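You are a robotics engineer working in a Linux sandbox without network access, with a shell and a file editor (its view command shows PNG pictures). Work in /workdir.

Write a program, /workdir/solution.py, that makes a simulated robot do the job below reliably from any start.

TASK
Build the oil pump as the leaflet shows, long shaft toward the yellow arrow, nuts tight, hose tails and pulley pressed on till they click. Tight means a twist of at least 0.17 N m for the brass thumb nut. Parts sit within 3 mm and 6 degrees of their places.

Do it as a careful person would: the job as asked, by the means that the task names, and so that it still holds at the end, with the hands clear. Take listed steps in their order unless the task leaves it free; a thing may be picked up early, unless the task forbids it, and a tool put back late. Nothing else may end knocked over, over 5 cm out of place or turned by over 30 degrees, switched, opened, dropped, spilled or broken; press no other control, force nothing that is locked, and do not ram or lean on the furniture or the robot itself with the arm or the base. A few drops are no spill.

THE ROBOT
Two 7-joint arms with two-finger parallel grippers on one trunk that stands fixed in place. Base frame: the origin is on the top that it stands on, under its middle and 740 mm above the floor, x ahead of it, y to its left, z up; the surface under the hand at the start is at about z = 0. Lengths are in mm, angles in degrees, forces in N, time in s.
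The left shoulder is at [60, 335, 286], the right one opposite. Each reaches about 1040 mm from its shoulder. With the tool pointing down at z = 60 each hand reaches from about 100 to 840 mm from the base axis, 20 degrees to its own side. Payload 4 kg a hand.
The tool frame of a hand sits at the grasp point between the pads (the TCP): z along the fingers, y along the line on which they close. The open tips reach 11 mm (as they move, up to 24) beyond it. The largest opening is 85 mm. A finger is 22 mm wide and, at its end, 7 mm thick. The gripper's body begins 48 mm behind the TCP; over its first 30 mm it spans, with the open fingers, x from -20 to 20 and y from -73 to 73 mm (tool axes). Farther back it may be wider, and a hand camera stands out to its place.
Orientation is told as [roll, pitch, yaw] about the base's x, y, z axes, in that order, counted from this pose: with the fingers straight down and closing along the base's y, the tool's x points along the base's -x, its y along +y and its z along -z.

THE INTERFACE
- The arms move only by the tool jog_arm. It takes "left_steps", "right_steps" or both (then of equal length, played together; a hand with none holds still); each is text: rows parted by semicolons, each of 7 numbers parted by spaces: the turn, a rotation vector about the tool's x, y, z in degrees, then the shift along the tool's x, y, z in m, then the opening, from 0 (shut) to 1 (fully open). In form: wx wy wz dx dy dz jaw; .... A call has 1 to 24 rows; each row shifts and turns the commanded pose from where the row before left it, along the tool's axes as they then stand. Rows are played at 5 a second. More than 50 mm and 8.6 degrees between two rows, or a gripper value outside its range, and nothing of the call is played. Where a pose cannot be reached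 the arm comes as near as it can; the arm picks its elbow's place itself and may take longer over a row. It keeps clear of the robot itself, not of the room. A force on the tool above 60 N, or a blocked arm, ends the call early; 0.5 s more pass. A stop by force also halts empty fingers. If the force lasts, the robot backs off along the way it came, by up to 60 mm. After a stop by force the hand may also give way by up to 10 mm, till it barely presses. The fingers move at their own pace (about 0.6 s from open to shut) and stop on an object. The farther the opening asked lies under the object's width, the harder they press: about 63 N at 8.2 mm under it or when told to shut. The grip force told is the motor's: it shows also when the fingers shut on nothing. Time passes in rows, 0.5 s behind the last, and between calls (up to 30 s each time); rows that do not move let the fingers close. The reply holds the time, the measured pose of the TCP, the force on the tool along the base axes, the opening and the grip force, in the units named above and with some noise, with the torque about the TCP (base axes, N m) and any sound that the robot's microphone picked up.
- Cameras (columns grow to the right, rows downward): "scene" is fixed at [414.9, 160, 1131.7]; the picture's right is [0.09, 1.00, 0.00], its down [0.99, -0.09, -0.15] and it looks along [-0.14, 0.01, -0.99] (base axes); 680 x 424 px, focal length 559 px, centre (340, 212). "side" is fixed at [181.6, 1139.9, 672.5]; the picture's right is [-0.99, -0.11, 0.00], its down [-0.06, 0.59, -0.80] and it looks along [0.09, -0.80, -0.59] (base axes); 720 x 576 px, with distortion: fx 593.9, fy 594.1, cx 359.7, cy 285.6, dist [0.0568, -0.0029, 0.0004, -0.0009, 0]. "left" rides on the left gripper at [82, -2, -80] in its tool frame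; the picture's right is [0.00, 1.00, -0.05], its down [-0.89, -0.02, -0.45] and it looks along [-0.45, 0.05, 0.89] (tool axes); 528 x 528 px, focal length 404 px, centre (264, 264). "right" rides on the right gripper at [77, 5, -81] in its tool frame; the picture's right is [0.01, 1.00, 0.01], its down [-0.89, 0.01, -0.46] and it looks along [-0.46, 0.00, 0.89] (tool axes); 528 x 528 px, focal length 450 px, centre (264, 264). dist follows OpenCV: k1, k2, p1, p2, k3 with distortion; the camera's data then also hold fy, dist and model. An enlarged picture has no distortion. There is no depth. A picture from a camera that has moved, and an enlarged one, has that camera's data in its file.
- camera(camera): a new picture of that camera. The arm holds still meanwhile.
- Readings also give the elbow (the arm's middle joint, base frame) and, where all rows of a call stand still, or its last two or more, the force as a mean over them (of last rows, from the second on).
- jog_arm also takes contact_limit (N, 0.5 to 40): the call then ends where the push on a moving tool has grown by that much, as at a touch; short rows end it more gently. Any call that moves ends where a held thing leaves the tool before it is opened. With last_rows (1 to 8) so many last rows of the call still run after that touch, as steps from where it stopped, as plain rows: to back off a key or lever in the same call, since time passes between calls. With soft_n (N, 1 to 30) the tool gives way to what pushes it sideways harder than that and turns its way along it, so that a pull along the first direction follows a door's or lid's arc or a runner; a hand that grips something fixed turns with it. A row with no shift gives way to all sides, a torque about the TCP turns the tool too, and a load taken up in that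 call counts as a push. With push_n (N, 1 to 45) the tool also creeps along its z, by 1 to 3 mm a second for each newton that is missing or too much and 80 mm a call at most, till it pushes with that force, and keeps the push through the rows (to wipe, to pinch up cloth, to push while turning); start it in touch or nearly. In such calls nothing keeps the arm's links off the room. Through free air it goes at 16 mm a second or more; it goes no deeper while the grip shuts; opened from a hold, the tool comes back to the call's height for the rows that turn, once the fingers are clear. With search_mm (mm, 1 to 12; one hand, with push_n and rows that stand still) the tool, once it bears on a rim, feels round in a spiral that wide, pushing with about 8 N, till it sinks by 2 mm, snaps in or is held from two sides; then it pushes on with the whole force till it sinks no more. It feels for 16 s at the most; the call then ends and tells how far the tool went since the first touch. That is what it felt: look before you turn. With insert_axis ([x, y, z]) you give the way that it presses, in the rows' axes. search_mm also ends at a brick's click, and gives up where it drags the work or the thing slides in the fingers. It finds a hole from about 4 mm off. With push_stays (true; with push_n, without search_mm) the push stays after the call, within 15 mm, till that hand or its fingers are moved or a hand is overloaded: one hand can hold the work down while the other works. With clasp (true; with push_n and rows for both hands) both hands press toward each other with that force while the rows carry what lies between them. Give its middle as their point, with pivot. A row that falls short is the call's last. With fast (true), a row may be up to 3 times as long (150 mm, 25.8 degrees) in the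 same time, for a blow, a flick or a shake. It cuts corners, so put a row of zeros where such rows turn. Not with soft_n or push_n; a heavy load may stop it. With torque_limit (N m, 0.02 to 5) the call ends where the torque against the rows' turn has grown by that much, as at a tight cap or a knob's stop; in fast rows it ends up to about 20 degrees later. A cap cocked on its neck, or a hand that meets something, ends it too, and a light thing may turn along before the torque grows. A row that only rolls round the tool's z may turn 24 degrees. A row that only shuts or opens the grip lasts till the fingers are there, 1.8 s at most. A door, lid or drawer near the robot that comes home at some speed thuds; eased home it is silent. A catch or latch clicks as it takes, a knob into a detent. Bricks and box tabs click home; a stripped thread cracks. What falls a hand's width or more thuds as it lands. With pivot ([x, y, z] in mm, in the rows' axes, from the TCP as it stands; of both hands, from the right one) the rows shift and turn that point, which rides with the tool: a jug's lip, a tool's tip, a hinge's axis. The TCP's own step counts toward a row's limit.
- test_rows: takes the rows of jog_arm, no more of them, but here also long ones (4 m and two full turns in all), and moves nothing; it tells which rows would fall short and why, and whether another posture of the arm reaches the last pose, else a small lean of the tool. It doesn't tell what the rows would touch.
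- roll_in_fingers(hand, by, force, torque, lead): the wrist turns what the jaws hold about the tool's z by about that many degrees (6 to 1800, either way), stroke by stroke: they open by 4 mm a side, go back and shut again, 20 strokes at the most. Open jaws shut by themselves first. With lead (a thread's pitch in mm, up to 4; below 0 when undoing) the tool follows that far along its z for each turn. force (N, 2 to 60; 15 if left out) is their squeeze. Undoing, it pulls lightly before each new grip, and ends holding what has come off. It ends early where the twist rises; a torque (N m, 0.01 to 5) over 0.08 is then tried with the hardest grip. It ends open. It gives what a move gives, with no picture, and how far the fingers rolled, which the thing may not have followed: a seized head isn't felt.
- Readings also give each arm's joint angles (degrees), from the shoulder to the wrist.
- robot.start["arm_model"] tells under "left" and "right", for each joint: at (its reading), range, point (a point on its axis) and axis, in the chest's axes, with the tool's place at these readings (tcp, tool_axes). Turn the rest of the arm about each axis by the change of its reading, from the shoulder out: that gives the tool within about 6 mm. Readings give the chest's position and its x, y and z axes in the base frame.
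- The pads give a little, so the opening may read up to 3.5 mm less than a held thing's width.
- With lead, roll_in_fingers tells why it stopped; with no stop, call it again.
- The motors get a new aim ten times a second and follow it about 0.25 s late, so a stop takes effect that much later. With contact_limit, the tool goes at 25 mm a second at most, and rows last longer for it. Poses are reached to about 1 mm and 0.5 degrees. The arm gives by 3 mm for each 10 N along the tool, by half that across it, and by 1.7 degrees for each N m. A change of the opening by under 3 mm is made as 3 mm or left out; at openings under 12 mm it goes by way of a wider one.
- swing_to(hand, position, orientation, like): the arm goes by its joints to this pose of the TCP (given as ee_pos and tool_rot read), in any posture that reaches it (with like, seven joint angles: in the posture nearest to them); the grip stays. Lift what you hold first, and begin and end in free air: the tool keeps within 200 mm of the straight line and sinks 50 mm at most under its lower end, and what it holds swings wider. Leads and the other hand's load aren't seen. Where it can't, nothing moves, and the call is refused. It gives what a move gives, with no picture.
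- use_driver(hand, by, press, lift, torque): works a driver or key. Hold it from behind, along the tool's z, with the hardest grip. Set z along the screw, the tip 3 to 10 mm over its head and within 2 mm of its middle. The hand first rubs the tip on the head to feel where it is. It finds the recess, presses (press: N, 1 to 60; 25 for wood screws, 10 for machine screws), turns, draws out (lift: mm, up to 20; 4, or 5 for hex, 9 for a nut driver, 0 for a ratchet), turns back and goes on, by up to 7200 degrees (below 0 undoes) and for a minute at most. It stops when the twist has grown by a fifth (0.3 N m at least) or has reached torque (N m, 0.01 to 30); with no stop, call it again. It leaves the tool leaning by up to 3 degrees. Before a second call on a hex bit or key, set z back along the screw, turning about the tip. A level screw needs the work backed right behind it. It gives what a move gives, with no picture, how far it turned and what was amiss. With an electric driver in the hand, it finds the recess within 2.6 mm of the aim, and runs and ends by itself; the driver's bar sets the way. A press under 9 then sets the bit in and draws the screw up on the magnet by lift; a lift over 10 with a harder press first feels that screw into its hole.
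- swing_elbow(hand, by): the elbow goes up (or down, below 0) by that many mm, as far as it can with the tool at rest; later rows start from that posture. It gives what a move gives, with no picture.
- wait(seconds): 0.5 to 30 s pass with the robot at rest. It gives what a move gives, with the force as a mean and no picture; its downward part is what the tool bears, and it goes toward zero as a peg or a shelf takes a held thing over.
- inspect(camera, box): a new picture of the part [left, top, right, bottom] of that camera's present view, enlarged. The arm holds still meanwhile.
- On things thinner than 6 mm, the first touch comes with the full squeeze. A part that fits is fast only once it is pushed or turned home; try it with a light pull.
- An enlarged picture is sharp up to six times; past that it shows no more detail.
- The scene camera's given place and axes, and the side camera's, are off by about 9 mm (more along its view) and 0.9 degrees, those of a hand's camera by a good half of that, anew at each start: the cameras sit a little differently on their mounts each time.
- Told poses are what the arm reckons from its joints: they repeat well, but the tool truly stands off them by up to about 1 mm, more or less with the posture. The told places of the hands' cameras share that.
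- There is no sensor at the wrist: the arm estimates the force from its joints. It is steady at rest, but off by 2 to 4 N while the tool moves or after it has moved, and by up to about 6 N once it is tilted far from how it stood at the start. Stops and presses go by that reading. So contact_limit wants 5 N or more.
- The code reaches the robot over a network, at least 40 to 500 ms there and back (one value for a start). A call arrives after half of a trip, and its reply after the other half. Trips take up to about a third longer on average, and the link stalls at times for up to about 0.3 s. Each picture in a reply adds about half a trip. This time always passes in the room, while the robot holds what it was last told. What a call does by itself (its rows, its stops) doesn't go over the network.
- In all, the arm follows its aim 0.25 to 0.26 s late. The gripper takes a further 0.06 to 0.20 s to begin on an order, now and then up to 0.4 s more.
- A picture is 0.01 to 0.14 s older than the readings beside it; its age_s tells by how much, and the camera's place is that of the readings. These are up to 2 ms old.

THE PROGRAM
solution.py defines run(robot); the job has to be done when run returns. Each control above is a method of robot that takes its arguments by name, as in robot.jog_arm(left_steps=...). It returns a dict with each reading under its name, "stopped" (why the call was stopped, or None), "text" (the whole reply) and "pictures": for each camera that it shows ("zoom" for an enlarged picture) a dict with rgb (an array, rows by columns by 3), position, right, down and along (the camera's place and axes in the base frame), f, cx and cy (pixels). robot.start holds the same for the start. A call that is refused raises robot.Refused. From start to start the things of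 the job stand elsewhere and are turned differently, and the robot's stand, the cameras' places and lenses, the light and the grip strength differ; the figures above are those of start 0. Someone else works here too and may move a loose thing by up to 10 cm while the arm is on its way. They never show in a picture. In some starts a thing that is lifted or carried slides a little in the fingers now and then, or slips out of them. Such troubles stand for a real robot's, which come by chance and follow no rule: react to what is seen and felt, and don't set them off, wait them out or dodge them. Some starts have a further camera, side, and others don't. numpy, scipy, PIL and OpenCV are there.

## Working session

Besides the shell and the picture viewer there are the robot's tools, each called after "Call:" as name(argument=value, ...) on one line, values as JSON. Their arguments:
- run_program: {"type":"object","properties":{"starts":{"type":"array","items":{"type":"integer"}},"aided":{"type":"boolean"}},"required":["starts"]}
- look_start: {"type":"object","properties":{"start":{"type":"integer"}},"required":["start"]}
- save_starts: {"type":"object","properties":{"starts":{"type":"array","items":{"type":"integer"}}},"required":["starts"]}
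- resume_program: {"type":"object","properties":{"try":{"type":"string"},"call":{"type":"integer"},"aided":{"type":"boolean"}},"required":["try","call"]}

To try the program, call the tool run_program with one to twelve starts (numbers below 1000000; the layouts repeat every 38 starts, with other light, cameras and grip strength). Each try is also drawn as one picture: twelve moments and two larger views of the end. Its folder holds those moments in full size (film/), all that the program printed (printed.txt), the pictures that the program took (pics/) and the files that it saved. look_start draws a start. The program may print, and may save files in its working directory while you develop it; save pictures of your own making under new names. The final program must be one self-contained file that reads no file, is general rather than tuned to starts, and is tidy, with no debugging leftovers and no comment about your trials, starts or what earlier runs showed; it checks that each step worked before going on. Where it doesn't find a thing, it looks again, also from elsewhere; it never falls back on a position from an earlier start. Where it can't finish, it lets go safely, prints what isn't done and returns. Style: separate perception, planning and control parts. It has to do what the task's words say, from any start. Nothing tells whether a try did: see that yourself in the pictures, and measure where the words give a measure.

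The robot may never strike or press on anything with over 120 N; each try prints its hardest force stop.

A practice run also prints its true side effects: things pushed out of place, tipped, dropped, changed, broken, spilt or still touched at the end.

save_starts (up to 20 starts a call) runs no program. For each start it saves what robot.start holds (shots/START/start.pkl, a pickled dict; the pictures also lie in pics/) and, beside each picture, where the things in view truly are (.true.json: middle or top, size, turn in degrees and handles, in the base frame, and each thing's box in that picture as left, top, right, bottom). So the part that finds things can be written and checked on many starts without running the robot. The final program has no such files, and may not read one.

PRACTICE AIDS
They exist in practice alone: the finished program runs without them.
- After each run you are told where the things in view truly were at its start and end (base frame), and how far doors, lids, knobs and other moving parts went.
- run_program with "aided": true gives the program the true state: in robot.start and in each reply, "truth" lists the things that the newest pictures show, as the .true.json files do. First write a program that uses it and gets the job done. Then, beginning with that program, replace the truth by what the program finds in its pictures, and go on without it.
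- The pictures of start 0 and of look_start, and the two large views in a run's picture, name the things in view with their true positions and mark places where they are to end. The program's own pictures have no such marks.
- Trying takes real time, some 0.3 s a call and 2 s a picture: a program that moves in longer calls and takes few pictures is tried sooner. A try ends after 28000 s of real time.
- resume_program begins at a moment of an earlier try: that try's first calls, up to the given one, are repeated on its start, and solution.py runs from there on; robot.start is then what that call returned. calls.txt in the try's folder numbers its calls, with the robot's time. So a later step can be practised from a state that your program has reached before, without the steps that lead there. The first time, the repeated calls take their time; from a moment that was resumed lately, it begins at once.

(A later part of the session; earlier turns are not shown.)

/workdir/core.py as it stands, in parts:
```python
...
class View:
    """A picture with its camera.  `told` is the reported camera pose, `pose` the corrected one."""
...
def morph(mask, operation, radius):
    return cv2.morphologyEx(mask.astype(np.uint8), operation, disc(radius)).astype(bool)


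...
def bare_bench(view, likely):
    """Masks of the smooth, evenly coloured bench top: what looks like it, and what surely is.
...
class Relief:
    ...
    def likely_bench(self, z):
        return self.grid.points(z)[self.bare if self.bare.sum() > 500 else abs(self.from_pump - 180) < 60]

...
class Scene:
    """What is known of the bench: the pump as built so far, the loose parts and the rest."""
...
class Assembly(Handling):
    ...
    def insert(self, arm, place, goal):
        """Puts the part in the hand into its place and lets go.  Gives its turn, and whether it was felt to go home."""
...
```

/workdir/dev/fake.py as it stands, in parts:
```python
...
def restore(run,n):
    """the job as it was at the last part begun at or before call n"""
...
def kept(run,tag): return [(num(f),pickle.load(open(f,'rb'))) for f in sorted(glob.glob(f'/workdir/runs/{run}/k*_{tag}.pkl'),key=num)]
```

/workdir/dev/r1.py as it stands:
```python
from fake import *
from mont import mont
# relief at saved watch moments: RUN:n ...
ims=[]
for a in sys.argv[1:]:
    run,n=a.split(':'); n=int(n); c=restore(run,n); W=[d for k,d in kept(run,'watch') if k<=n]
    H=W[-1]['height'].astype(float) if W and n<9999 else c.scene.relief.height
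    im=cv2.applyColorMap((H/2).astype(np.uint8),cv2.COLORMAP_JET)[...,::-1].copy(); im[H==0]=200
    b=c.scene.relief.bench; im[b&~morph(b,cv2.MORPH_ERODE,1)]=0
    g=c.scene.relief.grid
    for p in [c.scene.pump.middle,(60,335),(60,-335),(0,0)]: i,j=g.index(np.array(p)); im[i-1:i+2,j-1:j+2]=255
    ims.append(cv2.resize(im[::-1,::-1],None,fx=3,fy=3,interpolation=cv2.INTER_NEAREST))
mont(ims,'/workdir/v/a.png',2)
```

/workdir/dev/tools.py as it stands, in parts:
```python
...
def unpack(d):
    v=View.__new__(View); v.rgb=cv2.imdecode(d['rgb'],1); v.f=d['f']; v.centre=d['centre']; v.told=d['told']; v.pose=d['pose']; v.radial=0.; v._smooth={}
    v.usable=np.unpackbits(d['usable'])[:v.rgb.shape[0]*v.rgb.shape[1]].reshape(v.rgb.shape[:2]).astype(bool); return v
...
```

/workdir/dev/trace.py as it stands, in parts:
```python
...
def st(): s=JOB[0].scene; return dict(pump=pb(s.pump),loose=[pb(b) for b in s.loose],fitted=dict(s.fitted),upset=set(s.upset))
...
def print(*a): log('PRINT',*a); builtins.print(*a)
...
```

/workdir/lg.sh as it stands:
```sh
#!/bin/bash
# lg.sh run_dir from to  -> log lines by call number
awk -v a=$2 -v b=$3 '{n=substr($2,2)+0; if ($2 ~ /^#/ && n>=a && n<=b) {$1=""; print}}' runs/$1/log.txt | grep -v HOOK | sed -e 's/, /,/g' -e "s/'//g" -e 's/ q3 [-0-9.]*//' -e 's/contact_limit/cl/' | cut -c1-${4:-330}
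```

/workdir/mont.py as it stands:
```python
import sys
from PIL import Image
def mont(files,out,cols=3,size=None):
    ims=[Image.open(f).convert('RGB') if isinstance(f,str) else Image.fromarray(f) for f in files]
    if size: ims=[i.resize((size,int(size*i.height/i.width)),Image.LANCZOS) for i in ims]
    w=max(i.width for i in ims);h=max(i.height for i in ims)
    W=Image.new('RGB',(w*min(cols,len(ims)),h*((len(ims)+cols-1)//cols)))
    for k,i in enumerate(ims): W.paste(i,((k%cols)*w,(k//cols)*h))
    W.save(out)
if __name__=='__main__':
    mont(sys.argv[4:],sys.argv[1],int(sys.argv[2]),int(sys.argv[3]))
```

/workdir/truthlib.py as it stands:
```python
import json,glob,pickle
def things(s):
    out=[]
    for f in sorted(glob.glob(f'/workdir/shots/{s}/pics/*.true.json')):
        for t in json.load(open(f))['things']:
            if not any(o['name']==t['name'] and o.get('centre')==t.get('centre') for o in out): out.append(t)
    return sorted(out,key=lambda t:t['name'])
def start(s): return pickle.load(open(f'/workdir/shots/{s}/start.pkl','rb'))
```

```bash
cd /workdir; sed -n 260,490p src/50_plan.py; export OMP_NUM_THREADS=1; cd dev; cat fake.py; python3 r1.py 029_start1194:122 029_start1194:140
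```

```text
    x, depth = np.meshgrid(np.arange(zone[0], zone[1] + 0.1, 0.5), np.arange(2, zone[2], 0.25))
    spots = np.stack([x, 0 * x, tip - depth], -1)
    purchase = np.minimum(PAD_HALF - abs(x), depth) + 0.02 * (depth - abs(x))
    limits = [(-Z, point[2] - support - 1.2 - (pinch.width / 2 + 10) * abs(rotation[2, 1]))]
    inward = body.axis * np.sign(pinch.floor - pinch.point[2])
    beneath = angle_between(inward, rotation[:, 2]) - 90
    if beneath < 5 or pinch.shoulder:
        overhang = pinch.shoulder * np.tan(np.radians(np.clip(beneath, 0, 80)))
        limits.append((inward, (abs(pinch.point[2] - pinch.floor) - overhang) * body.scale))
    for direction, room in limits:
        direction = direction @ rotation
        purchase[pad_reach(direction, tip) - spots @ direction > room] = 0
    spot = np.unravel_index(purchase.argmax(), purchase.shape)
    return pose(point - rotation @ spots[spot], rotation), purchase[spot]


def pinch_poses(body, zone, dearest):
    """(tool pose, width, cost) of the ways to take a loose part, up to a surcharge."""
    support = body.skin[:, 2].min()
    for pinch in PARTS[body.kind].pinches:
        cants = (0, -5, 5, -10, 10)
        if pinch.across:
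            closings = [side * body.pose[:3, :3] @ pinch.across for side in (1, -1)]
        elif abs(body.axis[2]) > 0.98:
            closings, cants = unit(np.cross(body.axis, level(np.arange(0, 360, 15)))), (0,)
        else:
            closings = [side * unit(np.cross(body.axis, Z)) for side in (1, -1)]
        for closing, cant in itertools.product([closing for closing in closings if abs(closing[2]) < 0.6], cants):
            across = unit(np.cross(closing, -Z))
            upright = np.column_stack([across, closing, np.cross(across, closing)])
            lean = np.degrees(np.arctan2(-body.axis @ across, -body.axis @ upright[:, 2]))
            canted = turn(across if pinch.across else body.axis, cant) @ upright
            cost = pinch.surcharge + abs(cant) * (8 if pinch.across else 3)
            for tilt in np.arange(-60, 61, 15) + wrap(lean, 15):
                if abs(tilt) < pinch.most_tilt + 1 and cost <= dearest:
                    tool, purchase = pinch_pose(body, pinch, canted @ turn(Y * tilt), support, zone)
                    if purchase > 2.4:
                        yield tool, pinch.width * body.scale, cost + 3 * max(0.0, 6 - purchase)


def reach_cost(kinematics, tool):
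    """How awkward a tool pose, and the way down to it, is for an arm."""
    margin = min(kinematics.margin(kinematics.posture(shifted(tool, offset)))
                 for offset in (0 * Z, HOVER * Z, -HOVER * tool[:3, 2]))
    if margin < 0:
        return np.inf
    tilt = angle_between(tool[:3, 2], -Z)
    return (0.5 * max(0.0, 25 - margin) + tilt / 3 + tilt ** 2 / 150 + 6 * max(0.0, tilt - 61)
            + trespass_cost(kinematics, tool))


def trespass_cost(kinematics, tool):
    distance = kinematics.trespass(tool)
    return np.inf if distance < 150 else max(0.0, 300 - distance) / 10


def room_cost(room):
    return np.inf if room < 0.5 else 40 / room


def crowding_cost(scene, arm, tool):
    crowding = scene.crowding(arm.kinematics, arm.kinematics.posture(tool))
    return crowding / 3 + crowding ** 2 / 15


def nothing_more():
    return 0.0


def hovering(tool):
    return tool @ pose(-HOVER * Z)


@dataclass
class Grasp:
    cost: float
    arm: object = None
    body: Body = None
    tool: np.ndarray = None   # the tool's pose when it grips
    width: float = 0.0
    opening: float = WIDEST
    direct: bool = False      # whether it leads to the part's seat


def carried_over(tool, planned, seen):
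    """A tool pose on a part, moved to where the part is now seen; only a flange's turn about its axis counts."""
    rotation = seen.pose[:3, :3] @ planned.pose[:3, :3].T
    if PARTS[seen.kind].period < 180:
        rotation = turn_onto(planned.axis, seen.axis)
    return pose(seen.pose[:3, 3], rotation) @ shifted(tool, -planned.pose[:3, 3])


class GraspPlanner:
    """Chooses how to take one loose part, and where to put it: on its seat, or first elsewhere on the bench.

    A choice of goals is a function of the part and the tool's pose on it.  It gives pairs of
    the part at a goal and a function that tells the cost of what then remains to be done.
    """

    def __init__(self, scene, arms, moving, place):
        self.scene, self.arms, self.moving, self.place = scene, arms, moving, place
        self.part = PARTS[moving.kind]
        self.most_skew = 4 if self.part.fit == "thread" else 80      # of the fingers against the part's axis
        self._release_costs, self._onward_costs = {}, {}

    def seat_goals(self, body, tool):
        if angle_between(tool[:3, 2], -body.axis) > self.most_skew:
            return []
        if self.part.period >= 180:
            yaws = np.arange(0, 360, self.part.period)
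        else:
            yaws = np.arange(0, 360, 15) - heading(body.pose[:3, :3].T @ tool[:3, 1])
        return [(self.scene.seat(body.kind, self.place, self.part.release, yaw), nothing_more) for yaw in yaws]

    def bench_goals(self, body, tool):
        known = np.array(USUAL_TILTS[body.kind] + ODD_TILTS.get(body.kind, ()))
        now = known[abs(known - angle_between(self.moving.axis, Z)).argmin()]
        tilts = {*USUAL_TILTS[body.kind], now} | ({90} & set(known) if now == 180 else set())
        roll = 90 - heading(body.pose[:3, :3].T @ tool[:3, int(abs(body.axis @ tool[:3, 1]) < 0.7)])
        goals = []
        for spot, tilt, yaw, side in itertools.product(self.spots, tilts, range(0, 360, 30), (0, 180)):
            goal = body.at(pose(spot, turn(Z * yaw) @ turn(Y * tilt) @ turn(Z * (roll + side))))
            goal = resting(goal.at(shifted(goal.pose, spot - goal.middle)), self.scene.bench)
            key = (*spot, tilt, yaw if tilt % 180 else (yaw + roll + side) // 45 if self.part.period >= 180 else 0)
            goals.append((goal, functools.partial(self.onward_cost, goal, key)))
        return goals

    def upright_goals(self, body, tool):
        if angle_between(tool[:3, 2], -body.axis) > 70:
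            return []
        return [(resting(body.at(pose(body.middle, turn(Z * yaw))), self.scene.bench), nothing_more)
                for yaw in range(0, 360, 30)]

    def spots(self):
        """Free places on the bench: one handy for each arm, and two for both."""
        scene, relief, spots = self.scene, self.scene.relief, []
        room = depth_in(relief.bare)[relief.bare] * relief.CELL
        points = relief.grid.points(scene.bench)[relief.bare]
        for body in scene.bodies(self.moving):
            room = np.minimum(room, body.distance(points + 4 * Z))
        room -= self.moving.reach
        cost = np.where(room > 15, 2500 / np.clip(room, 15, 110), np.inf)
        for end in (self.moving.middle, scene.pump.middle):
            cost += np.linalg.norm(points - end, axis=1) / 60
        for arms in [[arm] for arm in self.arms] + [self.arms] * 2:
            stretch = [abs(np.linalg.norm((points - arm.kinematics.shoulder)[:, :2], axis=1) - 480) for arm in arms]
            choice = (cost + (np.max(stretch, axis=0) / 35) ** 2).argmin()
            if np.isfinite(cost[choice]):
                spots.append(points[choice])
                cost[np.linalg.norm(points - points[choice], axis=1) < 70] = np.inf
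        return spots

    def onward_cost(self, goal, key):
        """The cost of seating the part from a place on the bench, after standing it up there if need be.

        Where that cannot be done it is high, and more so for more tilt.
        """
        if key not in self._onward_costs:
            cost, tilt = self.grasp(goal, self.seat_goals).cost, angle_between(goal.axis, Z)
            if np.isinf(cost) and tilt > 10 and USUAL_TILTS[goal.kind] == (0,):
                cost = 120 + self.grasp(goal, self.upright_goals).cost
            self._onward_costs[key] = min(cost, 300 + 3 * tilt)
        return self._onward_costs[key]

    def release_cost(self, arm, tool, width):
        key = (arm.hand, *np.rint(tool[:3, 3] / 2), *np.rint(tool[:3, :3].ravel() * 20))
        if key not in self._release_costs:
            spin = arm.kinematics.posture(tool)[6] * arm.kinematics.signs[6]
            cost = reach_cost(arm.kinematics, tool) + arm.distrust(tool)
            cost += abs(spin + 60) / 12 if self.part.fit == "thread" else abs(spin) / 40
            if np.isfinite(cost):
                cost += room_cost(self.scene.clearance(shifted(tool, 4 * Z), width + 8, self.moving, 4.0))
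                cost += crowding_cost(self.scene, arm, tool)
            self._release_costs[key] = cost
        return self._release_costs[key]

    def destination(self, arm, body, tool, width, goals):
        """(cost, goal) of the best goal for a part held in this way."""
        hold, chosen = inverse(body.pose) @ tool, (np.inf, None)
        for goal, onward in goals(body, tool):
            cost = self.release_cost(arm, goal.pose @ hold, width)
            if cost < chosen[0]:
                chosen = min(chosen, (cost + onward(), goal), key=rating)
        return chosen

    def approach(self, tool, width):
        """(cost, opening) of the best way for the fingers to get round the part."""
        options = []
        for slack, dearer in ((7, 0), (4, 3), (2, 12)):
            opening = min(WIDEST, width + 2 * slack)
            swept = tool @ pose(Z * (fingertip(width) - fingertip(opening)))
            options.append((room_cost(self.scene.clearance(swept, opening, self.moving)) + dearer, opening))
            if options[0][0] < room_cost(6):
                break
        cost, opening = min(options)
        way_in = (self.scene.clearance(tool @ pose(-back * Z), opening, self.moving, 1.0) for back in (30, 60, HOVER))
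        return cost + 150 * (np.isfinite(cost) and min(way_in) < 0.5), opening

    def grasp(self, body, goals):
        """The best grasp that takes the part to one of the goals; its cost is infinite if there is none."""
        ways = [body]
        if self.part.reversible:
            ways = [way for way in (body, overturned(body, X)) if way.axis[2] > -0.3]
        chosen, at_present = Grasp(np.inf), body is self.moving
        dearest = 100 if at_present or goals == self.upright_goals else 0
        least = room_cost(4) if goals == self.seat_goals else 85 if body.kind == "hose tail" else 20
        for zone, dearer in (((-9, 9, 12), 0), ((-9, -6, 12), 12), ((6, 9, 12), 12), ((-9, 9, 3), 25)):
            if dearer and (chosen.cost < least + 50 or not at_present):
                break
            options = [Grasp(cost + dearer + reach_cost(arm.kinematics, tool) + arm.reluctance(tool),
                             arm, way, tool, width)
                       for way in ways for tool, width, cost in pinch_poses(way, zone, dearest) for arm in self.arms]
            for grasp in sorted(options, key=lambda option: option.cost):
                if grasp.cost + room_cost(12) + least >= chosen.cost:
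                    break
                if goals == self.seat_goals and angle_between(grasp.tool[:3, 2], -grasp.body.axis) > self.most_skew:
                    continue
                extra, grasp.opening = self.approach(grasp.tool, grasp.width)
                grasp.cost += extra + max(crowding_cost(self.scene, grasp.arm, tool)
                                          for tool in (grasp.tool, hovering(grasp.tool)))
                if grasp.cost + least < chosen.cost:
                    grasp.cost += self.destination(grasp.arm, grasp.body, grasp.tool, grasp.width, goals)[0]
                    chosen = min(chosen, grasp, key=lambda option: option.cost)
        chosen.direct = goals == self.seat_goals
        return chosen


# kinematic stand-in: exercises planning code offline
import sys; sys.path.insert(0,'/workdir'); sys.path.insert(0,'/workdir/dev')
from tools import *
from truthlib import *
class R0:
    Refused=KeyError
    def __init__(s,n): s.start=start(n)
if __name__=='__main__':
  for n in range(38):
    t=time.time(); c=Workcell(R0(n))
    try: c.find_pump()
    except AttributeError: print(n,'needs look'); continue
    o=[]
    for a in c.arms.values():
        tp=touch_pose(c.scene,a.kinematics,8.)
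        ps=calibration_poses(c.scene,a.kinematics)
        o.append((None if tp is None else round(angle_between(tp[:3,2],-Z)),[(round(float(reach_cost(a.kinematics,p)),0),round(c.scene.crowding(a.kinematics,a.kinematics.posture(p)))) for p in ps]))
    print(n,c.scene.pump.pose[:2,3],o,round(time.time()-t,1))
def staged(s):
    c=Assembly(R0(s)); scene,V,T,D=load(s); c.scene=scene; scene.loose=T
    for v in V:
        bare,top=bare_bench(v,scene.relief.likely_bench(scene.bench)); scene.relief.widen(v,top,scene.bench); scene.relief.carve(v,bare|v.cover([scene.pump]+T,12)&v.usable,scene.bench,2)
    for a in c.arms.values(): a.pump_pose=scene.pump.pose
    c.search=lambda *a:None; c.V=V
    return c
def B(t): return Body(t[0],t[1],t[2],t[3])
def put_state(c,S):
    sc=c.scene=Scene(B(S['pump']),[a.kinematics.shoulder for a in c.arms.values()]) if c.scene is None else c.scene
    sc.pump=B(S['pump']); sc.loose=[B(t) for t in S['loose']]; sc.upset=set(S['upset']); sc.fitted={}
    for (k,p),f in S['fitted'].items(): sc.build_in(k,p,sc.seat(k,p,yaw=heading(f[:,0])))
def restore(run,n):
    """the job as it was at the last part begun at or before call n"""
    d=f'/workdir/runs/{run}/'; r=R0.__new__(R0); r.start=pickle.load(open(d+'start.pkl','rb')); c=Assembly(r)
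    f=[f for f in sorted(glob.glob(d+'s[0-9]*.pkl'),key=num) if num(f)<=n][-1]; S=pickle.load(open(f,'rb'))
    if 'centre' in S: c.scene=Scene(Body('base',S['centre'],.96),[a.kinematics.shoulder for a in c.arms.values()])
    else:
        for a in c.arms.values(): a.move=lambda *x:None; a.look=lambda a=a:a.lens
        c.find_pump(r.start['pictures'])
    put_state(c,S); c.scene.relief.height=S['height'].astype(float); c.scene.relief.bench=S['bench']
    for h,v in S['arms'].items(): vars(c.arms[h]).update(v); c.arms[h].aim=c.arms[h].pose
    c.last_used=c.arms[S['last']]; c.search=lambda *a:None
    return c
def num(f): return int(f.split('/')[-1][1:].split('_')[0])
def kept(run,tag): return [(num(f),pickle.load(open(f,'rb'))) for f in sorted(glob.glob(f'/workdir/runs/{run}/k*_{tag}.pkl'),key=num)]
```

View /workdir/v/a.png

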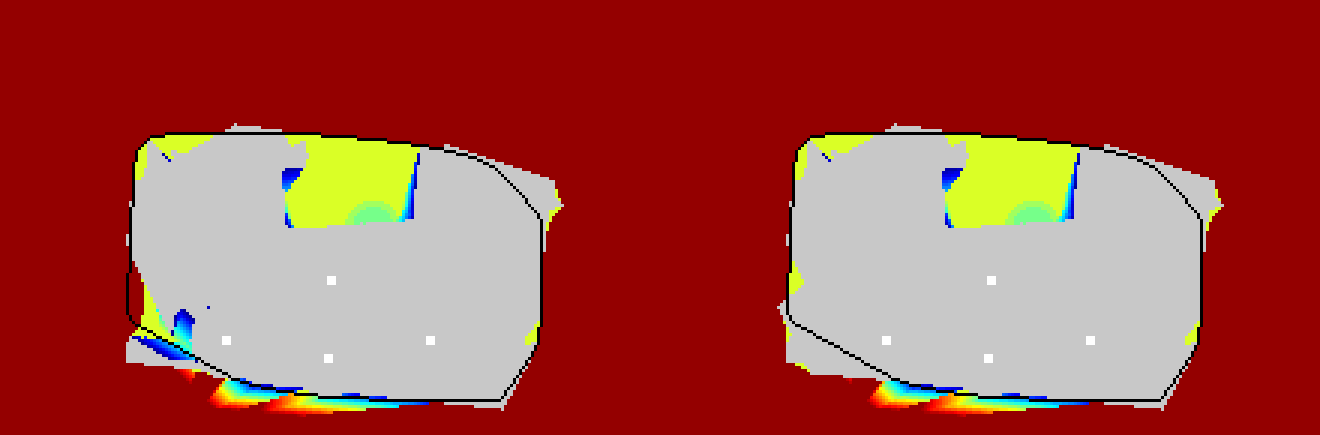

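```bash
cd /workdir; ./lg.sh 029_start1194 55 160 230 | head -120; cat dev/log.py dev/trace.py
```

```text
 #60 found [(bl,222,-244),(ca,63,143),(sh,378,-106),(lo,104,30),(nu,175,18),(ho,94,-209),(bu,372,61),(bu,91,-128),(co,335,193),(nu,203,178),(nu,410,294)]
 #61 jog_ l 15 t 117.9 [373.9,-223.8,356.9] [21.0,24.8,160.3] F [-0.8,0.5,0.6] M [-0.09,-0.4,0.07] o 85.1 0.0
 #67 found [(ca,63,143),(sh,378,-106),(lo,104,30),(nu,175,18),(ho,94,-209),(bu,372,61),(bu,91,-128),(co,335,193),(nu,203,178),(nu,410,294),(bl,222,-245),(pu,338,-364),(ho,363,-295),(bu,629,-603),(do,194,-284),(do,189,-326)]
 #68 jog_ l 15 t 139.4 [440.7,330.6,370.2] [0.1,0.0,179.9] F [-1.2,-0.6,1.2] M [-0.04,-0.28,-0.06] o 85.1 0.1
 #69 swin r 1 {position: [33.69,-503.3,352.01],orientation: [16.91,24.05,-24.24],like: [-81.5,0.8,0.0,104.7,10.1,101.8,-126.6]} t 143.9 [33.2,-502.7,352.1] [16.9,23.8,-24.3] F [-0.5,-0.3,2.1] M [-0.2,-0.03,0.18] o 7.2 0.0
 #70 jog_ r 3 t 145.7 [33.9,-503.4,351.9] [17.0,23.8,-24.3] F [-0.8,0.3,2.2] M [-0.33,-0.03,0.17] o 85.1 0.0
 #76 found [(ca,63,143),(lo,104,30),(nu,175,18),(ho,94,-209),(bu,372,61),(bu,91,-128),(co,335,193),(nu,203,178),(nu,410,294),(bl,222,-245),(pu,338,-364),(ho,363,-295),(bu,629,-603),(sh,377,-107),(do,189,-325),(do,194,-283)]
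 #77 jog_ r 14 t 161.5 [389.3,-519.4,369.1] [0.0,0.2,70.2] F [-1.6,0.0,0.1] M [-0.24,-0.05,0.08] o 85.1 0.1
 #78 jog_ l 17 t 165.5 [88.7,484.8,378.3] [-9.2,-0.3,-58.5] F [0.3,-0.8,0.7] M [0.21,-0.15,0.11] o 85.1 0.2
 #84 found [(ca,63,143),(lo,104,30),(nu,175,18),(ho,94,-209),(bu,91,-128),(nu,410,294),(bl,222,-245),(pu,338,-364),(ho,363,-295),(bu,629,-603),(sh,377,-107),(do,189,-325),(do,194,-283),(co,334,195),(nu,161,375),(nu,202,179),(bu,37
 #84 ===== bush (18,0)
 #84 chosen right cost 41.878 direct True open 32.773 width 18.773 tilt 15.0 [373.07 62.59 -0.8 ]
 #85 jog_ l 5 t 174.6 [223.1,492.7,369.6] [-0.1,0.2,-55.3] F [-0.6,-0.7,0.8] M [0.23,-0.12,0.21] o 85.1 0.0
 #86 swin r 1 {position: [377.78,-337.52,293.15],orientation: [6.07,1.8,160.26],like: [4.5,3.3,0.0,106.2,6.6,71.5,-26.5]} t 178.0 [377.9,-337.0,293.2] [6.0,1.8,160.6] F [-0.3,-1.2,0.4] M [0.1,0.01,0.01] o 85.1 0.0
 #87 swin r 1 {position: [361.17,-170.33,213.9],orientation: [8.93,-7.45,-110.05],like: [38.2,11.8,0.0,113.2,13.7,57.3,24.7]} t 181.4 [361.0,-170.3,214.1] [8.9,-7.5,-110.0] F [0.2,-0.5,0.2] M [0.06,0.03,0.03] o 85.1 0.1
 #88 swin r 1 {position: [353.63,73.81,182.68],orientation: [0.0,-15.0,-30.0],like: [63.1,32.5,0.0,87.9,17.1,61.5,78.5]} t 184.9 [354.2,73.7,182.7] [-0.1,-15.0,-29.8] F [-0.2,-1.3,-0.5] M [0.09,-0.05,0.23] o 85.1 0.0
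 #89 jog_ r 4 t 186.3 [353.5,73.9,112.4] [-0.3,-15.0,-29.8] F [0.6,-0.3,1.2] M [-0.05,0.23,0.25] o 32.7 0.1
 #90 recognise bush -> bush [-0.56 -2.24 -0.01] ang 0.014 tilt 0.0 score 0.937
 #91 jog_ r 2 {cl: 12} t 188.5 [360.7,66.8,78.4] [-0.3,-15.0,-29.9] F [-0.1,0.6,2.1] M [-0.32,0.16,0.37] o 32.7 0.1
 #92 jog_ r 11 {cl: 9} t 191.3 [372.7,60.2,24.9] [0.1,-15.2,-30.0] F [0.4,0.8,2.1] M [-0.07,0.12,0.24] o 32.7 0.2
 #93 jog_ r 1 t 192.5 [372.7,60.0,24.8] [0.1,-15.2,-30.0] F [0.6,0.7,2.2] M [-0.05,0.13,0.23] o 0.0 66.7
 #94 jog_ r 1 t 193.7 [372.7,60.0,24.7] [0.1,-15.2,-30.0] F [0.5,0.7,2.1] M [-0.06,0.13,0.26] o 32.7 0.0
 #95 jog_ r 6 t 195.5 [352.7,71.7,112.2] [0.1,-15.2,-30.0] F [0.2,0.5,-0.6] M [-0.23,0.23,0.22] o 32.7 0.1
 #95 PRINT Trying again: the bronze bush was not gripped.
 #95 chosen left cost 41.607 direct True open 32.773 width 18.773 tilt 0.0 [ 90.75 -127.94 -1. ]
 #96 jog_ r 4 t 198.9 [352.6,70.8,257.6] [0.2,-15.2,-30.0] F [-0.6,0.3,-0.3] M [-0.1,-0.04,0.12] o 32.7 0.1
 #97 swin r 1 {position: [345.01,-205.25,285.49],orientation: [5.5,-7.31,-102.23],like: [32.4,2.9,0.0,108.6,9.6,70.0,42.3]} t 201.7 [344.9,-205.7,285.6] [5.7,-7.3,-102.3] F [0.6,0.8,0.2] M [-0.22,0.31,0.03] o 32.7 0.0
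 #98 swin r 1 {position: [427.28,-428.23,370.0],orientation: [0.0,0.0,165.0],like: [-15.2,9.1,0.0,84.9,0.0,86.0,0.2]} t 204.6 [427.4,-428.5,370.4] [0.0,-0.1,164.9] F [-0.1,1.1,0.6] M [-0.28,0.27,0.22] o 32.7 0.0
 #99 jog_ r 3 t 205.8 [427.3,-428.0,370.4] [0.1,-0.1,165.0] F [0.0,1.1,0.6] M [-0.32,0.26,0.21] o 32.7 0.0
 #100 swin l 1 {position: [340.55,135.81,252.46],orientation: [-0.0,0.03,-112.78],like: [34.5,8.2,0.0,108.3,0.0,63.5,-101.8]} t 209.4 [340.9,135.2,252.2] [-0.1,0.3,-112.8] F [-0.3,-0.1,0.3] M [0.03,-0.2,0.12] o 85.1 0.2
 #101 swin l 1 {position: [90.75,-127.94,182.48],orientation: [-0.0,-0.0,-150.0],like: [86.0,27.3,0.0,94.9,0.0,57.8,-116.0]} t 212.5 [90.5,-128.3,181.8] [-0.1,0.0,-149.8] F [-0.7,-1.2,-0.3] M [0.22,-0.17,-0.03] o 85.1 0.0
 #102 jog_ l 4 t 213.9 [90.9,-127.7,114.1] [0.1,-0.1,-149.8] F [0.6,0.2,1.1] M [-0.2,-0.03,0.01] o 32.7 0.2
 #103 recognise bush -> bush [-0.37 1.38 -0.03] ang 0.049 tilt 0.0 score 0.919
 #104 jog_ l 2 {cl: 12} t 216.1 [90.1,-126.5,79.2] [0.1,-0.1,-149.8] F [-0.2,-0.9,1.9] M [0.01,-0.1,0.16] o 32.7 0.1
 #105 jog_ l 11 {cl: 9} t 218.9 [90.3,-126.4,24.4] [0.0,-0.1,-149.8] F [-1.0,-0.2,1.3] M [0.0,-0.38,0.07] o 32.7 0.0
 #106 jog_ l 1 t 220.1 [90.3,-126.5,24.5] [0.0,-0.1,-150.3] F [-0.9,-0.6,1.9] M [0.09,-0.35,0.06] o 18.2 83.7
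 #107 held False [-0.31 -0.41 0.94] [ 0.02 -0.03 -0. ] score 0.774
 #107 held False [-0.63 -0.06 0.91] [ 0.02 -0.03 -0.01] score 0.775
 #108 jog_ l 6 t 222.1 [90.5,-126.1,49.4] [0.1,-0.1,-150.3] F [-0.1,-0.5,-0.4] M [0.2,-0.12,-0.04] o 18.2 83.8
 #109 jog_ l 16 t 226.0 [258.2,5.2,76.1] [-0.1,-0.3,114.1] F [-0.4,0.9,-0.2] M [-0.05,-0.19,0.01] o 18.2 83.5
 #110 held True [-0.03 0.27 0. ] [-0.06 0. -0. ] score 0.922
 #111 jog_ l 3 t 227.4 [257.9,5.0,62.9] [-0.1,-0.3,114.1] F [-1.1,-0.3,-1.2] M [0.09,-0.26,0.21] o 18.2 83.5
 #112 pump [ 0.77 -0.34 -0.03] score 0.932
 #113 jog_ l 1 {cl: 10} t 228.4 [258.6,5.1,58.2] [0.0,0.1,114.6] F [-1.3,-0.6,-0.9] M [0.17,-0.24,0.2] o 18.2 83.2
 #114 jog_ l 4 {cl: 8} t 229.8 [258.6,5.3,48.4] [0.0,-0.1,114.5] F [-1.3,-0.3,1.8] M [0.05,-0.28,0.14] o 18.2 84.1
 #114 lowered True [17.22 -0.07 -7.36]
 #115 jog_ l 1 t 230.8 [258.5,5.3,48.3] [0.0,-0.1,114.5] F [-1.3,-0.7,0.8] M [0.05,-0.29,0.13] o 27.0 0.0
 #116 jog_ l 4 t 232.2 [258.6,5.2,93.8] [0.0,0.0,114.5] F [-0.7,0.4,1.0] M [-0.07,-0.18,0.1] o 27.0 0.0
 #117 pump [-0.22 0.25 -0.07] score 0.939
 #117 seated bush [ 0.04 -0.07 0.73] [ 0.19 0.09 -0.01] score 0.927
 #118 jog_ l 8 t 234.7 [258.6,5.4,81.6] [0.1,-0.1,151.5] F [-0.5,0.6,2.0] M [-0.13,-0.19,0.01] o 0.0 66.9
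 #119 jog_ l 1 t 235.5 [258.6,5.3,81.9] [0.1,0.0,151.5] F [-0.5,0.6,1.8] M [-0.12,-0.19,-0.01] o 0.0 66.4
 #120 jog_ l 13 {cl: 8} t 238.7 [259.1,5.1,48.4] [0.1,0.0,151.5] F [-1.4,1.1,6.7] M [0.08,-0.35,0.06] o 0.0 66.6
 #121 jog_ l 1 t 239.5 [259.0,5.3,48.4] [0.1,-0.1,151.5] F [-1.0,0.2,1.6] M [0.11,-0.35,0.02] o 0.0 67.0
 #122 jog_ l 4 t 240.9 [258.5,5.6,99.1] [0.1,0.0,151.5] F [-0.2,-1.2,-0.6] M [0.05,-0.13,-0.13] o 0.0 67.2
 #122 felt rise -0.21
 #122 ===== bush (-18,0)
 #122 chosen right cost 362.007 direct False open 32.773 width 18.773 tilt 30.058 [ 628.68 -602.62 2.07]
 #123 jog_ l 14 t 274.3 [440.7,330.8,370.1] [0.3,-0.1,-179.9] F [-0.4,-0.4,-1.1] M [-0.03,-0.28,-0.02] o 0.0 66.6
 #124 jog_ r 20 t 278.6 [575.3,-628.0,176.7] [-6.2,-30.4,32.5] F [-0.5,1.0,2.5] M [-0.17,0.21,0.31] o 32.7 0.2 stopped in row 19 (right hand): the force on the tool passed its limit at 62 N (the readings are from after the stop) =
 #124 PRINT Trying again: the right hand did not get where it was sent.
 #124 chosen right cost 400.697 direct False open 32.773 width 18.773 tilt 30.058 [ 628.68 -602.62 1.87]
 #125 jog_ r 4 t 309.8 [579.7,-633.1,175.9] [-6.3,-30.8,31.0] F [-0.7,3.4,3.0] M [-0.52,0.17,0.13] o 32.7 0.0 stopped in row 3 (right hand): the force on the tool passed its limit at 88 N (the readings are from after the stop) =M 
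 #125 PRINT Trying again: the right hand did not get where it was sent.
 #125 chosen right cost 440.695 direct False open 32.773 width 18.773 tilt 30.058 [ 628.68 -602.62 1.87]
 #126 jog_ r 4 t 340.9 [583.5,-636.2,174.9] [-7.8,-30.4,31.1] F [-2.3,1.8,4.4] M [-0.43,0.0,0.4] o 32.7 0.0 stopped in row 3 (right hand): the force on the tool passed its limit at 96 N (the readings are from after the stop) =M st
 #126 PRINT Trying again: the right hand did not get where it was sent.
 #126 chosen right cost 480.692 direct False open 32.773 width 18.773 tilt 30.058 [ 628.68 -602.62 1.87]
 #127 jog_ r 4 t 372.1 [585.9,-638.7,175.2] [-7.1,-30.8,31.2] F [-0.3,1.7,2.5] M [-0.47,0.08,0.3] o 32.7 0.0 stopped in row 3 (right hand): the force on the tool passed its limit at 87 N (the readings are from after the stop) =M s
 #127 PRINT Trying again: the right hand did not get where it was sent.
 #127 chosen right cost 520.685 direct False open 32.773 width 18.773 tilt 30.058 [ 628.68 -602.62 1.87]
 #128 jog_ r 4 t 403.3 [585.8,-638.6,175.5] [-6.8,-31.0,31.0] F [-1.4,1.0,4.2] M [-0.45,0.07,0.37] o 32.7 0.1 stopped in row 3 (right hand): the force on the tool passed its limit at 75 N (the readings are from after the stop) =M 
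 #128 PRINT Trying again: the right hand did not get where it was sent.
 #128 chosen right cost 540.675 direct False open 32.773 width 18.773 tilt 31.53 [ 628.68 -602.62 1.87]
 #129 jog_ r 24 t 438.7 [581.8,-606.8,98.5] [11.0,29.9,-146.6] F [0.4,1.1,4.7] M [-0.43,0.42,0.37] o 32.7 0.1 stops so far: 5,the hardest at 96 N
 #130 jog_ r 1 t 439.5 [581.1,-607.4,98.8] [10.7,30.1,-146.9] F [1.5,1.6,4.1] M [-0.43,0.47,0.35] o 32.7 0.1 stops so far: 5,the hardest at 96 N
 #131 recognise bush -> bush [-0.74 5.38 0. ] ang 0.051 tilt 89.967 score 0.018
 #131 PRINT Trying again: the bronze bush was not where it had been.
 #132 jog_ r 9 t 442.7 [528.0,-581.3,265.5] [-2.4,15.1,179.3] F [1.1,0.0,1.6] M [-0.1,0.21,0.26] o 85.1 0.1 stops so far: 5,the hardest at 96 N
 #138 found [(ca,63,143),(lo,104,30),(nu,175,18),(ho,94,-209),(nu,410,294),(bl,222,-245),(pu,338,-364),(ho,363,-295),(sh,377,-107),(do,189,-325),(do,194,-283),(co,334,195),(nu,161,375),(nu,202,179)]
 #139 jog_ r 1 t 448.8 [528.1,-582.0,282.6] [-2.9,14.9,179.2] F [0.3,0.4,-0.9] M [-0.14,0.02,0.11] o 85.1 0.1 stops so far: 5,the hardest at 96 N
 #140 swin r 1 {position: [508.22,-340.38,325.99],orientation: [-1.9,14.76,179.44],like: [-3.3,8.9,0.0,95.2,-3.0,61.3,4.1]} t 451.7 [507.9,-340.4,326.5] [-2.1,14.8,179.6] F [0.4,-0.9,0.5] M [-0.11,0.15,0.21] o 85.1 0.2 stops so fa
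 #141 jog_ r 3 t 452.9 [508.1,-340.7,326.3] [-2.1,14.8,179.6] F [0.5,-0.9,0.5] M [-0.09,0.16,0.21] o 85.1 0.1 stops so far: 5,the hardest at 96 N
 #147 found [(ca,63,143),(lo,104,30),(nu,175,18),(ho,94,-209),(nu,410,294),(bl,222,-245),(do,189,-325),(do,194,-283),(co,334,195),(nu,161,375),(nu,202,179),(pu,338,-363),(sh,379,-106),(ho,364,-294)]
 #148 jog_ r 10 t 460.7 [258.5,-586.2,385.9] [-1.8,14.8,119.5] F [0.8,1.3,0.6] M [-0.4,0.11,0.13] o 85.1 0.0 stops so far: 5,the hardest at 96 N
 #154 found [(ca,63,143),(lo,104,30),(nu,175,18),(ho,94,-209),(nu,410,294),(bl,222,-245),(co,334,195),(nu,161,375),(nu,202,179),(sh,379,-106),(ho,364,-294),(pu,338,-365),(do,189,-326),(do,195,-284)]
 #155 swin r 1 {position: [371.23,-308.6,385.97],orientation: [-1.04,6.43,120.19],like: [9.3,-2.9,0.0,95.2,5.7,84.5,-69.4]} t 470.6 [371.6,-308.3,386.3] [-1.2,6.7,120.1] F [-0.9,-1.5,1.6] M [0.24,-0.17,0.22] o 85.1 0.1 stops so fa
 #156 swin r 1 {position: [188.78,-56.69,385.99],orientation: [-1.9,14.76,119.44],like: [76.3,4.5,0.0,89.2,11.5,95.8,-136.4]} t 474.7 [189.0,-56.4,385.9] [-1.8,14.6,119.3] F [0.6,-1.4,-0.2] M [0.0,0.09,0.21] o 85.1 0.0 stops so fa
 #157 jog_ r 3 t 475.9 [189.2,-56.6,385.9] [-1.7,14.6,119.3] F [0.8,-1.2,-0.3] M [-0.02,0.09,0.2] o 85.1 0.1 stops so far: 5,the hardest at 96 N
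import pickle,time,builtins,os,traceback
from PIL import Image
np.set_printoptions(suppress=True,precision=2,linewidth=200)
_calls=open('calls.pkl','wb'); _log=open('log.txt','w'); _t0=time.time(); _n=[0]
def log(*a): builtins.print('%.0f #%d'%(time.time()-_t0,_n[0]),*[round(float(x),3) if isinstance(x,(float,np.floating)) else x for x in a],file=_log,flush=True)
def snap(tag,v,bodies=(),others=()):
    im=v.rgb.copy()
    for b,col in zip(bodies,itertools.cycle([(255,0,0),(0,90,255),(255,0,255),(0,255,255)])):
        rows=visible_edges(b,v,[o for o in list(others)+list(bodies) if o is not b])
        for u in v.project(b.world(rows[:,:3])): cv2.circle(im,(int(round(u[0]*16)),int(round(u[1]*16))),18,col,-1,cv2.LINE_AA,4)
    Image.fromarray(im).save('d%03d_%s.jpg'%(_n[0],tag.replace(' ','')),quality=88)
class Spy:
    def __init__(s,r): s.r=r; s.start=r.start; s.Refused=r.Refused; s.truth={}; s.last=None
    def __getattr__(s,name):
        f=getattr(s.r,name)
        def g(**k):
            _n[0]+=1
            try: r=f(**k)
            except Exception as e: log('REFUSED',name,str(e)[:300]); raise
            s.last=r; pickle.dump((_n[0],name,k,{a:b for a,b in r.items() if a not in('pictures','truth')}),_calls); _calls.flush()
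            if name not in('camera','inspect','wait'):
                h=k.get('hand') or ('left' if 'left_steps' in k else 'right')
                rest=[l for l in r['text'].split('\n') if l and 'joints allow' not in l and not l.startswith(('left_','right_','t:','chest')) and l not in (r['stopped'] or '')]
                if h+'_ee_pos' in r: log('  ',name[:4],h[0],k.get(h+'_steps','').count(';')+1,{a:b for a,b in k.items() if 'steps' not in a and a not in('hand','insert_axis')} or '','t',r['t'],r[h+'_ee_pos'],r[h+'_tool_rot'],'F',r[h+'_force'],'M',r[h+'_moment'],'o',r[h+'_opening'],r[h+'_finger_force'],'q3',r[h+'_joint angles'][2],(r['stopped'] or '').replace('the force on the tool changed by as much as was asked; the commanded pose now lies on the rows\' line, as far along as the tool got','TOUCH').replace('; the commanded pose is now the measured one',' =M'),' | '.join(rest)[:400])
                else: log(name,r['text'][:300])
            return r
        return g
def pack(v): return dict(rgb=cv2.imencode('.png',v.rgb)[1],f=v.f,centre=v.centre,told=v.told,pose=v.pose,usable=np.packbits(v.usable))
def pb(b): return (b.kind,b.pose,b.scale,b.score)
def keep(tag,v,**k): pickle.dump(dict(view=pack(v),**k),open('k%03d_%s.pkl'%(_n[0],tag.replace(' ','')),'wb'))
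JOB=[None]
def hook(owner,name,before=None,after=None):
    g=owner if isinstance(owner,dict) else None; f=g[name] if g else getattr(owner,name)
    def w(*a,**k):
        t=time.time()
        try: before and before(*a,**k)
        except Exception: log('HOOK',traceback.format_exc())
        r=f(*a,**k)
        try: after and after(r,*a,**k)
        except Exception: log('HOOK',traceback.format_exc())
        return r
    if g: g[name]=w
    else: setattr(owner,name,w)
G=globals()
def rel(a,b): d=inverse(a)@b; return d[:3,3],turn_vector(d[:3,:3])
def st(): s=JOB[0].scene; return dict(pump=pb(s.pump),loose=[pb(b) for b in s.loose],fitted=dict(s.fitted),upset=set(s.upset))
def _rec(r,b,v,o): log('recognise',b.kind,'->',r.kind,r.middle-b.middle,'ang',gap(r.pose,b.pose)[1],'tilt',angle_between(r.axis,Z),'score',r.score); snap(b.kind+'_loose',v,[r],o); keep('loose',v,b=pb(b),r=pb(r),**st())
hook(G,'recognise',after=_rec)
_deep=[0]
def _held(r,b,v,o,tool,slid=False):
    if slid: _deep[0]=0
    if _deep[0]: return
    log('held',slid,(r.middle-b.middle)@tool[:3,:3],turn_vector(r.pose[:3,:3]@b.pose[:3,:3].T)@tool[:3,:3],'score',r.score); snap(b.kind+'_held',v,[r],o); keep('held',v,b=pb(b),r=pb(r),tool=tool,**st())
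hook(G,'measure_held',after=_held)
hook(G,'measure_carried',before=lambda *a:_deep.__setitem__(0,1),after=lambda *a:_held(*a,True))
hook(G,'measure_askew',after=lambda r,b,v,o:(log('askew',*rel(b.pose,r.pose),'score',r.score),snap('askew',v,[r],o)))
def _pump(r,p,v,o): log('pump',p.local(r.pose[:3,3]),'score',r.score); snap('pump',v,[r],o)
hook(G,'measure_pump',after=_pump)
def _seat(r,b,v,o): log('seated',b.kind,*rel(b.pose,r.pose),'score',r.score); snap(b.kind+'_seat',v,[r],o); keep('seat',v,b=pb(b),r=pb(r),**st())
hook(G,'measure_seated',after=_seat)
hook(Finder,'update',before=lambda f:keep('watch',f.view,height=f.scene.relief.height.astype(np.int16),**st()),after=lambda r,f:(log('found',[(b.kind[:2],*b.middle[:2].round().astype(int).tolist()) for b in f.scene.loose]),snap('watch',f.view,f.scene.loose)))
hook(Workcell,'calibrate',after=lambda r,c,a,s:log('calibrated',a.hand,c.scene.pump.pose[:3,3],heading(c.scene.pump.pose[:,0]),c.scene.pump.scale,c.scene.pump.score))
def _fit(j,kind,place):
    log('=====',kind,place)
    arms={h:{k:v for k,v in vars(a).items() if k not in('robot','kinematics','lens','load')} for h,a in j.arms.items()}
    pickle.dump(dict(arms=arms,last=j.last_used.hand,height=j.scene.relief.height.astype(np.int16),bench=j.scene.relief.bench,n=_n[0],**st()),open('s%03d_%s.pkl'%(_n[0],kind.replace(' ','')),'wb'))
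hook(Assembly,'fit',before=_fit)
hook(Handling,'choose',after=lambda r,j,k,p:log('chosen',r[1].arm.hand,'cost',r[1].cost,'direct',r[1].direct,'open',r[1].opening,'width',r[1].width,'tilt',angle_between(r[1].tool[:3,2],-Z),r[0].middle))
hook(Assembly,'lower_in',after=lambda r,j,a,*_:log('lowered',r,j.scene.pump.local(a.held().pose[:3,3])))
hook(Assembly,'press_on',after=lambda r,*_:log('felt rise',r))
hook(Handling,'drag_free',before=lambda *_:log('DRAG'))
hook(Handling,'put_down',before=lambda *_:log('put down'))
def print(*a): log('PRINT',*a); builtins.print(*a)
def run(robot):
    try:
        pickle.dump(robot.start,open('start.pkl','wb'))
        robot=Spy(robot); job=JOB[0]=Assembly(robot)
        try: job.build(); print('The oil pump is built.')
        except (Setback,robot.Refused) as e: print('Stopped:',e,len(job.unfinished()))
        job.clear_hands()
    except Exception: log(traceback.format_exc()); builtins.print('CRASH')
```

```bash
cd /workdir/dev; export OMP_NUM_THREADS=1; cat tools.py | head -60; cat ../truthlib.py; cat > r2.py <<'E'
from fake import *
from mont import mont
run=sys.argv[1]
c=restore(run,122); st=c.robot.start
ims=[]
sc=Scene(c.scene.pump,[a.kinematics.shoulder for a in c.arms.values()])
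def show(v,bare,top):
    im=v.rgb.copy(); e=bare&~morph(bare,cv2.MORPH_ERODE,1); im[e]=(255,0,0); e=top&~morph(top,cv2.MORPH_ERODE,1); im[e]=(0,0,255); return im
for n,p in st['pictures'].items():
    v=View(p); b,t=bare_bench(v,sc.relief.likely_bench(sc.bench)); ims.append(show(v,b,t))
for k,d in kept(run,'watch'):
    if k in map(int,sys.argv[2:]):
        v=unpack(d['view']); b,t=bare_bench(v,c.scene.relief.likely_bench(sc.bench)); ims.append(show(v,b,t))
mont(ims,'/workdir/v/a.png',3,660)
E
python3 r2.py 029_start1194 67 138; python3 - <<'E'
import sys; sys.path.insert(0,'/workdir')
from truthlib import *
for t in things(16): print(t)
E
```

```text
import pickle,glob,sys,time
sys.path.insert(0,'/workdir')
from mont import mont
from core import *
import copy
np.set_printoptions(suppress=True,linewidth=200)
def moved(v,p):
    w=copy.copy(v); w.pose=p; return w
def draw(v,bodies,others=(),im=None,col=(255,0,0),up=1):
    im=cv2.resize(v.rgb,None,fx=up,fy=up,interpolation=cv2.INTER_CUBIC) if im is None else im
    for b in bodies:
        rows=visible_edges(b,v,[o for o in others if o is not b])
        for u in (v.project(b.world(rows[:,:3]))+.5)*up-.5: cv2.circle(im,(int(round(u[0]*16)),int(round(u[1]*16))),14,col,-1,cv2.LINE_AA,4)
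    return im
def all_rows(shape,eye):
    h=shape.hides; shape.hides=lambda p,e,g=0:np.zeros(len(p),bool)
    r=shape.outline(eye); shape.hides=h
    return r
def fit_dims(build,dims,pairs,pose_spread,reaches,sig=1.5,shared=None,quiet=False):
    """dims: dict; pairs: [(body,view)], each with own camera nudge (about the body)"""
    names=list(dims); d=np.array([dims[n] for n in names],float); d0=d.copy(); pairs=list(pairs); nd=len(d)
    acc=np.zeros((len(pairs),6)); ps=np.array(pose_spread,float)
    for reach in reaches:
        sh=build(**dict(zip(names,d))); shs=[build(**dict(zip(names,d+1e-4*e))) for e in np.eye(nd)]
        Js=[];O=[];M=[]
        for i,(b,v) in enumerate(pairs):
            b=Body(b.kind,b.pose,b.scale,0,sh); pairs[i]=(b,v)
            eye=b.local(v.eye); rows=all_rows(sh,eye); ok=~sh.hides(rows[:,:3],eye)&v.shows(v.project(b.world(rows[:,:3])),3)
            px,n=edge_pixels(b,v,rows[ok]); span=max(2,reach*v.pixels_per_mm(b.middle))
            o,s=edges_across(v,px,n,span); J=np.zeros((len(px),nd+6*len(pairs)))
            for k in range(nd):
                r2=all_rows(shs[k],eye)
                if len(r2)==len(rows): J[:,k]=((v.project(b.world(r2[ok,:3]))-px)*n).sum(1)/1e-4*sig
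            for k in range(6): J[:,nd+6*i+k]=((v.project(b.at(b.pose@nudge(np.eye(6)[k]*1e-3)).world(rows[ok,:3]))-px)*n).sum(1)/1e-3*ps[k]
            Js.append(J/span);O.append(o/span);M.append(clarity(s)*np.sqrt(s/(s[:,:1]+1e-6)))
        J=np.vstack(Js);O=np.vstack(O);M=np.vstack(M);ch=np.zeros(J.shape[1])
        for w in (.7,.55,.45,.35,.3,.25):
            W=M/(1+((O-(J@ch)[:,None])/w)**2)**2;p=W.argmax(1)[:,None];W=np.take_along_axis(W,p,1)[:,0]/(2*w)**2;T=np.take_along_axis(O,p,1)[:,0]
            ch=np.linalg.solve(J.T*W@J+np.eye(len(ch)),J.T@(W*T)-np.r_[(d-d0)/sig,(acc/ps).ravel()])
        d=d+ch[:nd]*sig; c=ch[nd:].reshape(-1,6)*ps; acc+=c
        sh=build(**dict(zip(names,d)))
        pairs=[(Body(b.kind,b.pose@nudge(x),b.scale,0,sh),v) for (b,v),x in zip(pairs,c)]
    if not quiet: print({n:round(float(x),2) for n,x in zip(names,d)},np.round([edge_support(b,v)[0] for b,v in pairs],2))
    return dict(zip(names,d)),pairs
from truthlib import *
def unpack(d):
    v=View.__new__(View); v.rgb=cv2.imdecode(d['rgb'],1); v.f=d['f']; v.centre=d['centre']; v.told=d['told']; v.pose=d['pose']; v.radial=0.; v._smooth={}
    v.usable=np.unpackbits(d['usable'])[:v.rgb.shape[0]*v.rgb.shape[1]].reshape(v.rgb.shape[:2]).astype(bool); return v
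def truth_bodies(T,scene):
    out=[]
    for t in T:
        kind=[k for k,p in PARTS.items() if p.name==t['name']]+(['block'] if t['name']=='parts block' else [])
        if not kind: continue
        k=kind[0]; R=turn(Z*(t['yaw']+(180 if k=='cover' else 0)))@turn(Y*t['tilt'])
        b=Body(k,pose(t['centre'],R)@pose(-SHAPES[k].middle*scene.pump.scale),scene.pump.scale)
        low=b.skin[:,2].min()-scene.bench
        out.append(resting(b,scene.bench+(0 if low<3 else 5 if k=='dowel' else 6*b.scale)))
    return out
SH=[np.array([60,335,286.]),np.array([60,-335,286.])]
def load(s,run='011'):
import json,glob,pickle
def things(s):
    out=[]
    for f in sorted(glob.glob(f'/workdir/shots/{s}/pics/*.true.json')):
        for t in json.load(open(f))['things']:
            if not any(o['name']==t['name'] and o.get('centre')==t.get('centre') for o in out): out.append(t)
    return sorted(out,key=lambda t:t['name'])
def start(s): return pickle.load(open(f'/workdir/shots/{s}/start.pkl','rb'))
{'name': 'belt pulley', 'centre': [338.0, -363.0, 0.0], 'size': [45.0, 45.0, 15.0], 'yaw': -12.0, 'tilt': 0, 'foot_top_z': [-7.0, 8.0]}
{'name': 'brass thumb nut', 'centre': [201.0, 178.0, 2.0], 'size': [24.0, 24.0, 20.0], 'yaw': 42.0, 'tilt': 0, 'foot_top_z': [-7.0, 12.0]}
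{'name': 'brass thumb nut', 'centre': [175.0, 19.0, 2.0], 'size': [24.0, 24.0, 20.0], 'yaw': -54.0, 'tilt': 0, 'foot_top_z': [-7.0, 12.0]}
{'name': 'brass thumb nut', 'centre': [160.0, 375.0, 2.0], 'size': [24.0, 24.0, 20.0], 'yaw': 80.0, 'tilt': 0, 'foot_top_z': [-7.0, 12.0]}
{'name': 'brass thumb nut', 'centre': [409.0, 295.0, 2.0], 'size': [24.0, 24.0, 20.0], 'yaw': -162.0, 'tilt': 0, 'foot_top_z': [-7.0, 12.0], 'box': [307, 127, 333, 154]}
{'name': 'bronze bush', 'centre': [90.0, -127.0, -1.0], 'size': [19.0, 19.0, 13.0], 'yaw': 159.0, 'tilt': 0, 'foot_top_z': [-7.0, 6.0]}
{'name': 'bronze bush', 'centre': [373.0, 61.0, -1.0], 'size': [19.0, 19.0, 13.0], 'yaw': -172.0, 'tilt': 0, 'foot_top_z': [-7.0, 6.0], 'box': [68, 68, 93, 92]}
{'name': 'dowel pin', 'centre': [194.0, -283.0, 18.0], 'size': [9.0, 9.0, 40.0], 'yaw': -100.0, 'tilt': 0, 'foot_top_z': [-2.0, 38.0]}
{'name': 'dowel pin', 'centre': [189.0, -325.0, 18.0], 'size': [9.0, 9.0, 40.0], 'yaw': -163.0, 'tilt': 0, 'foot_top_z': [-2.0, 38.0]}
{'name': 'gear case', 'centre': [63.0, 145.0, 2.0], 'size': [115.0, 85.0, 19.0], 'yaw': 22.0, 'tilt': 0, 'foot_top_z': [-7.0, 12.0], 'handles': [[73.0, 183.0, 2.0]]}
{'name': 'hose tail', 'centre': [93.0, -208.0, 0.0], 'size': [16.0, 18.0, 40.0], 'yaw': -80.0, 'tilt': 96, 'foot_top_z': [-10.0, 10.0]}
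{'name': 'hose tail', 'centre': [363.0, -290.0, 0.0], 'size': [16.0, 18.0, 40.0], 'yaw': -88.0, 'tilt': 96, 'foot_top_z': [-10.0, 10.0]}
{'name': 'long shaft gear', 'centre': [104.0, 31.0, 33.0], 'size': [41.0, 39.0, 81.0], 'yaw': -104.0, 'tilt': 0, 'foot_top_z': [-7.0, 74.0]}
{'name': 'oil pump leaflet', 'centre': [546.0, -63.0, 122.0], 'size': [409.0, 188.0, 259.0], 'yaw': -86.0, 'tilt': 0, 'foot_top_z': [-7.0, 251.0], 'box': [0, 156, 176, 473]}
{'name': 'pump cover', 'centre': [334.0, 194.0, 5.0], 'size': [115.0, 85.0, 24.0], 'yaw': 175.0, 'tilt': 0, 'foot_top_z': [-7.0, 17.0], 'box': [170, 0, 273, 118]}
{'name': 'short shaft gear', 'centre': [378.0, -106.0, 14.0], 'size': [41.0, 39.0, 43.0], 'yaw': 85.0, 'tilt': 0, 'foot_top_z': [-7.0, 36.0]}
```

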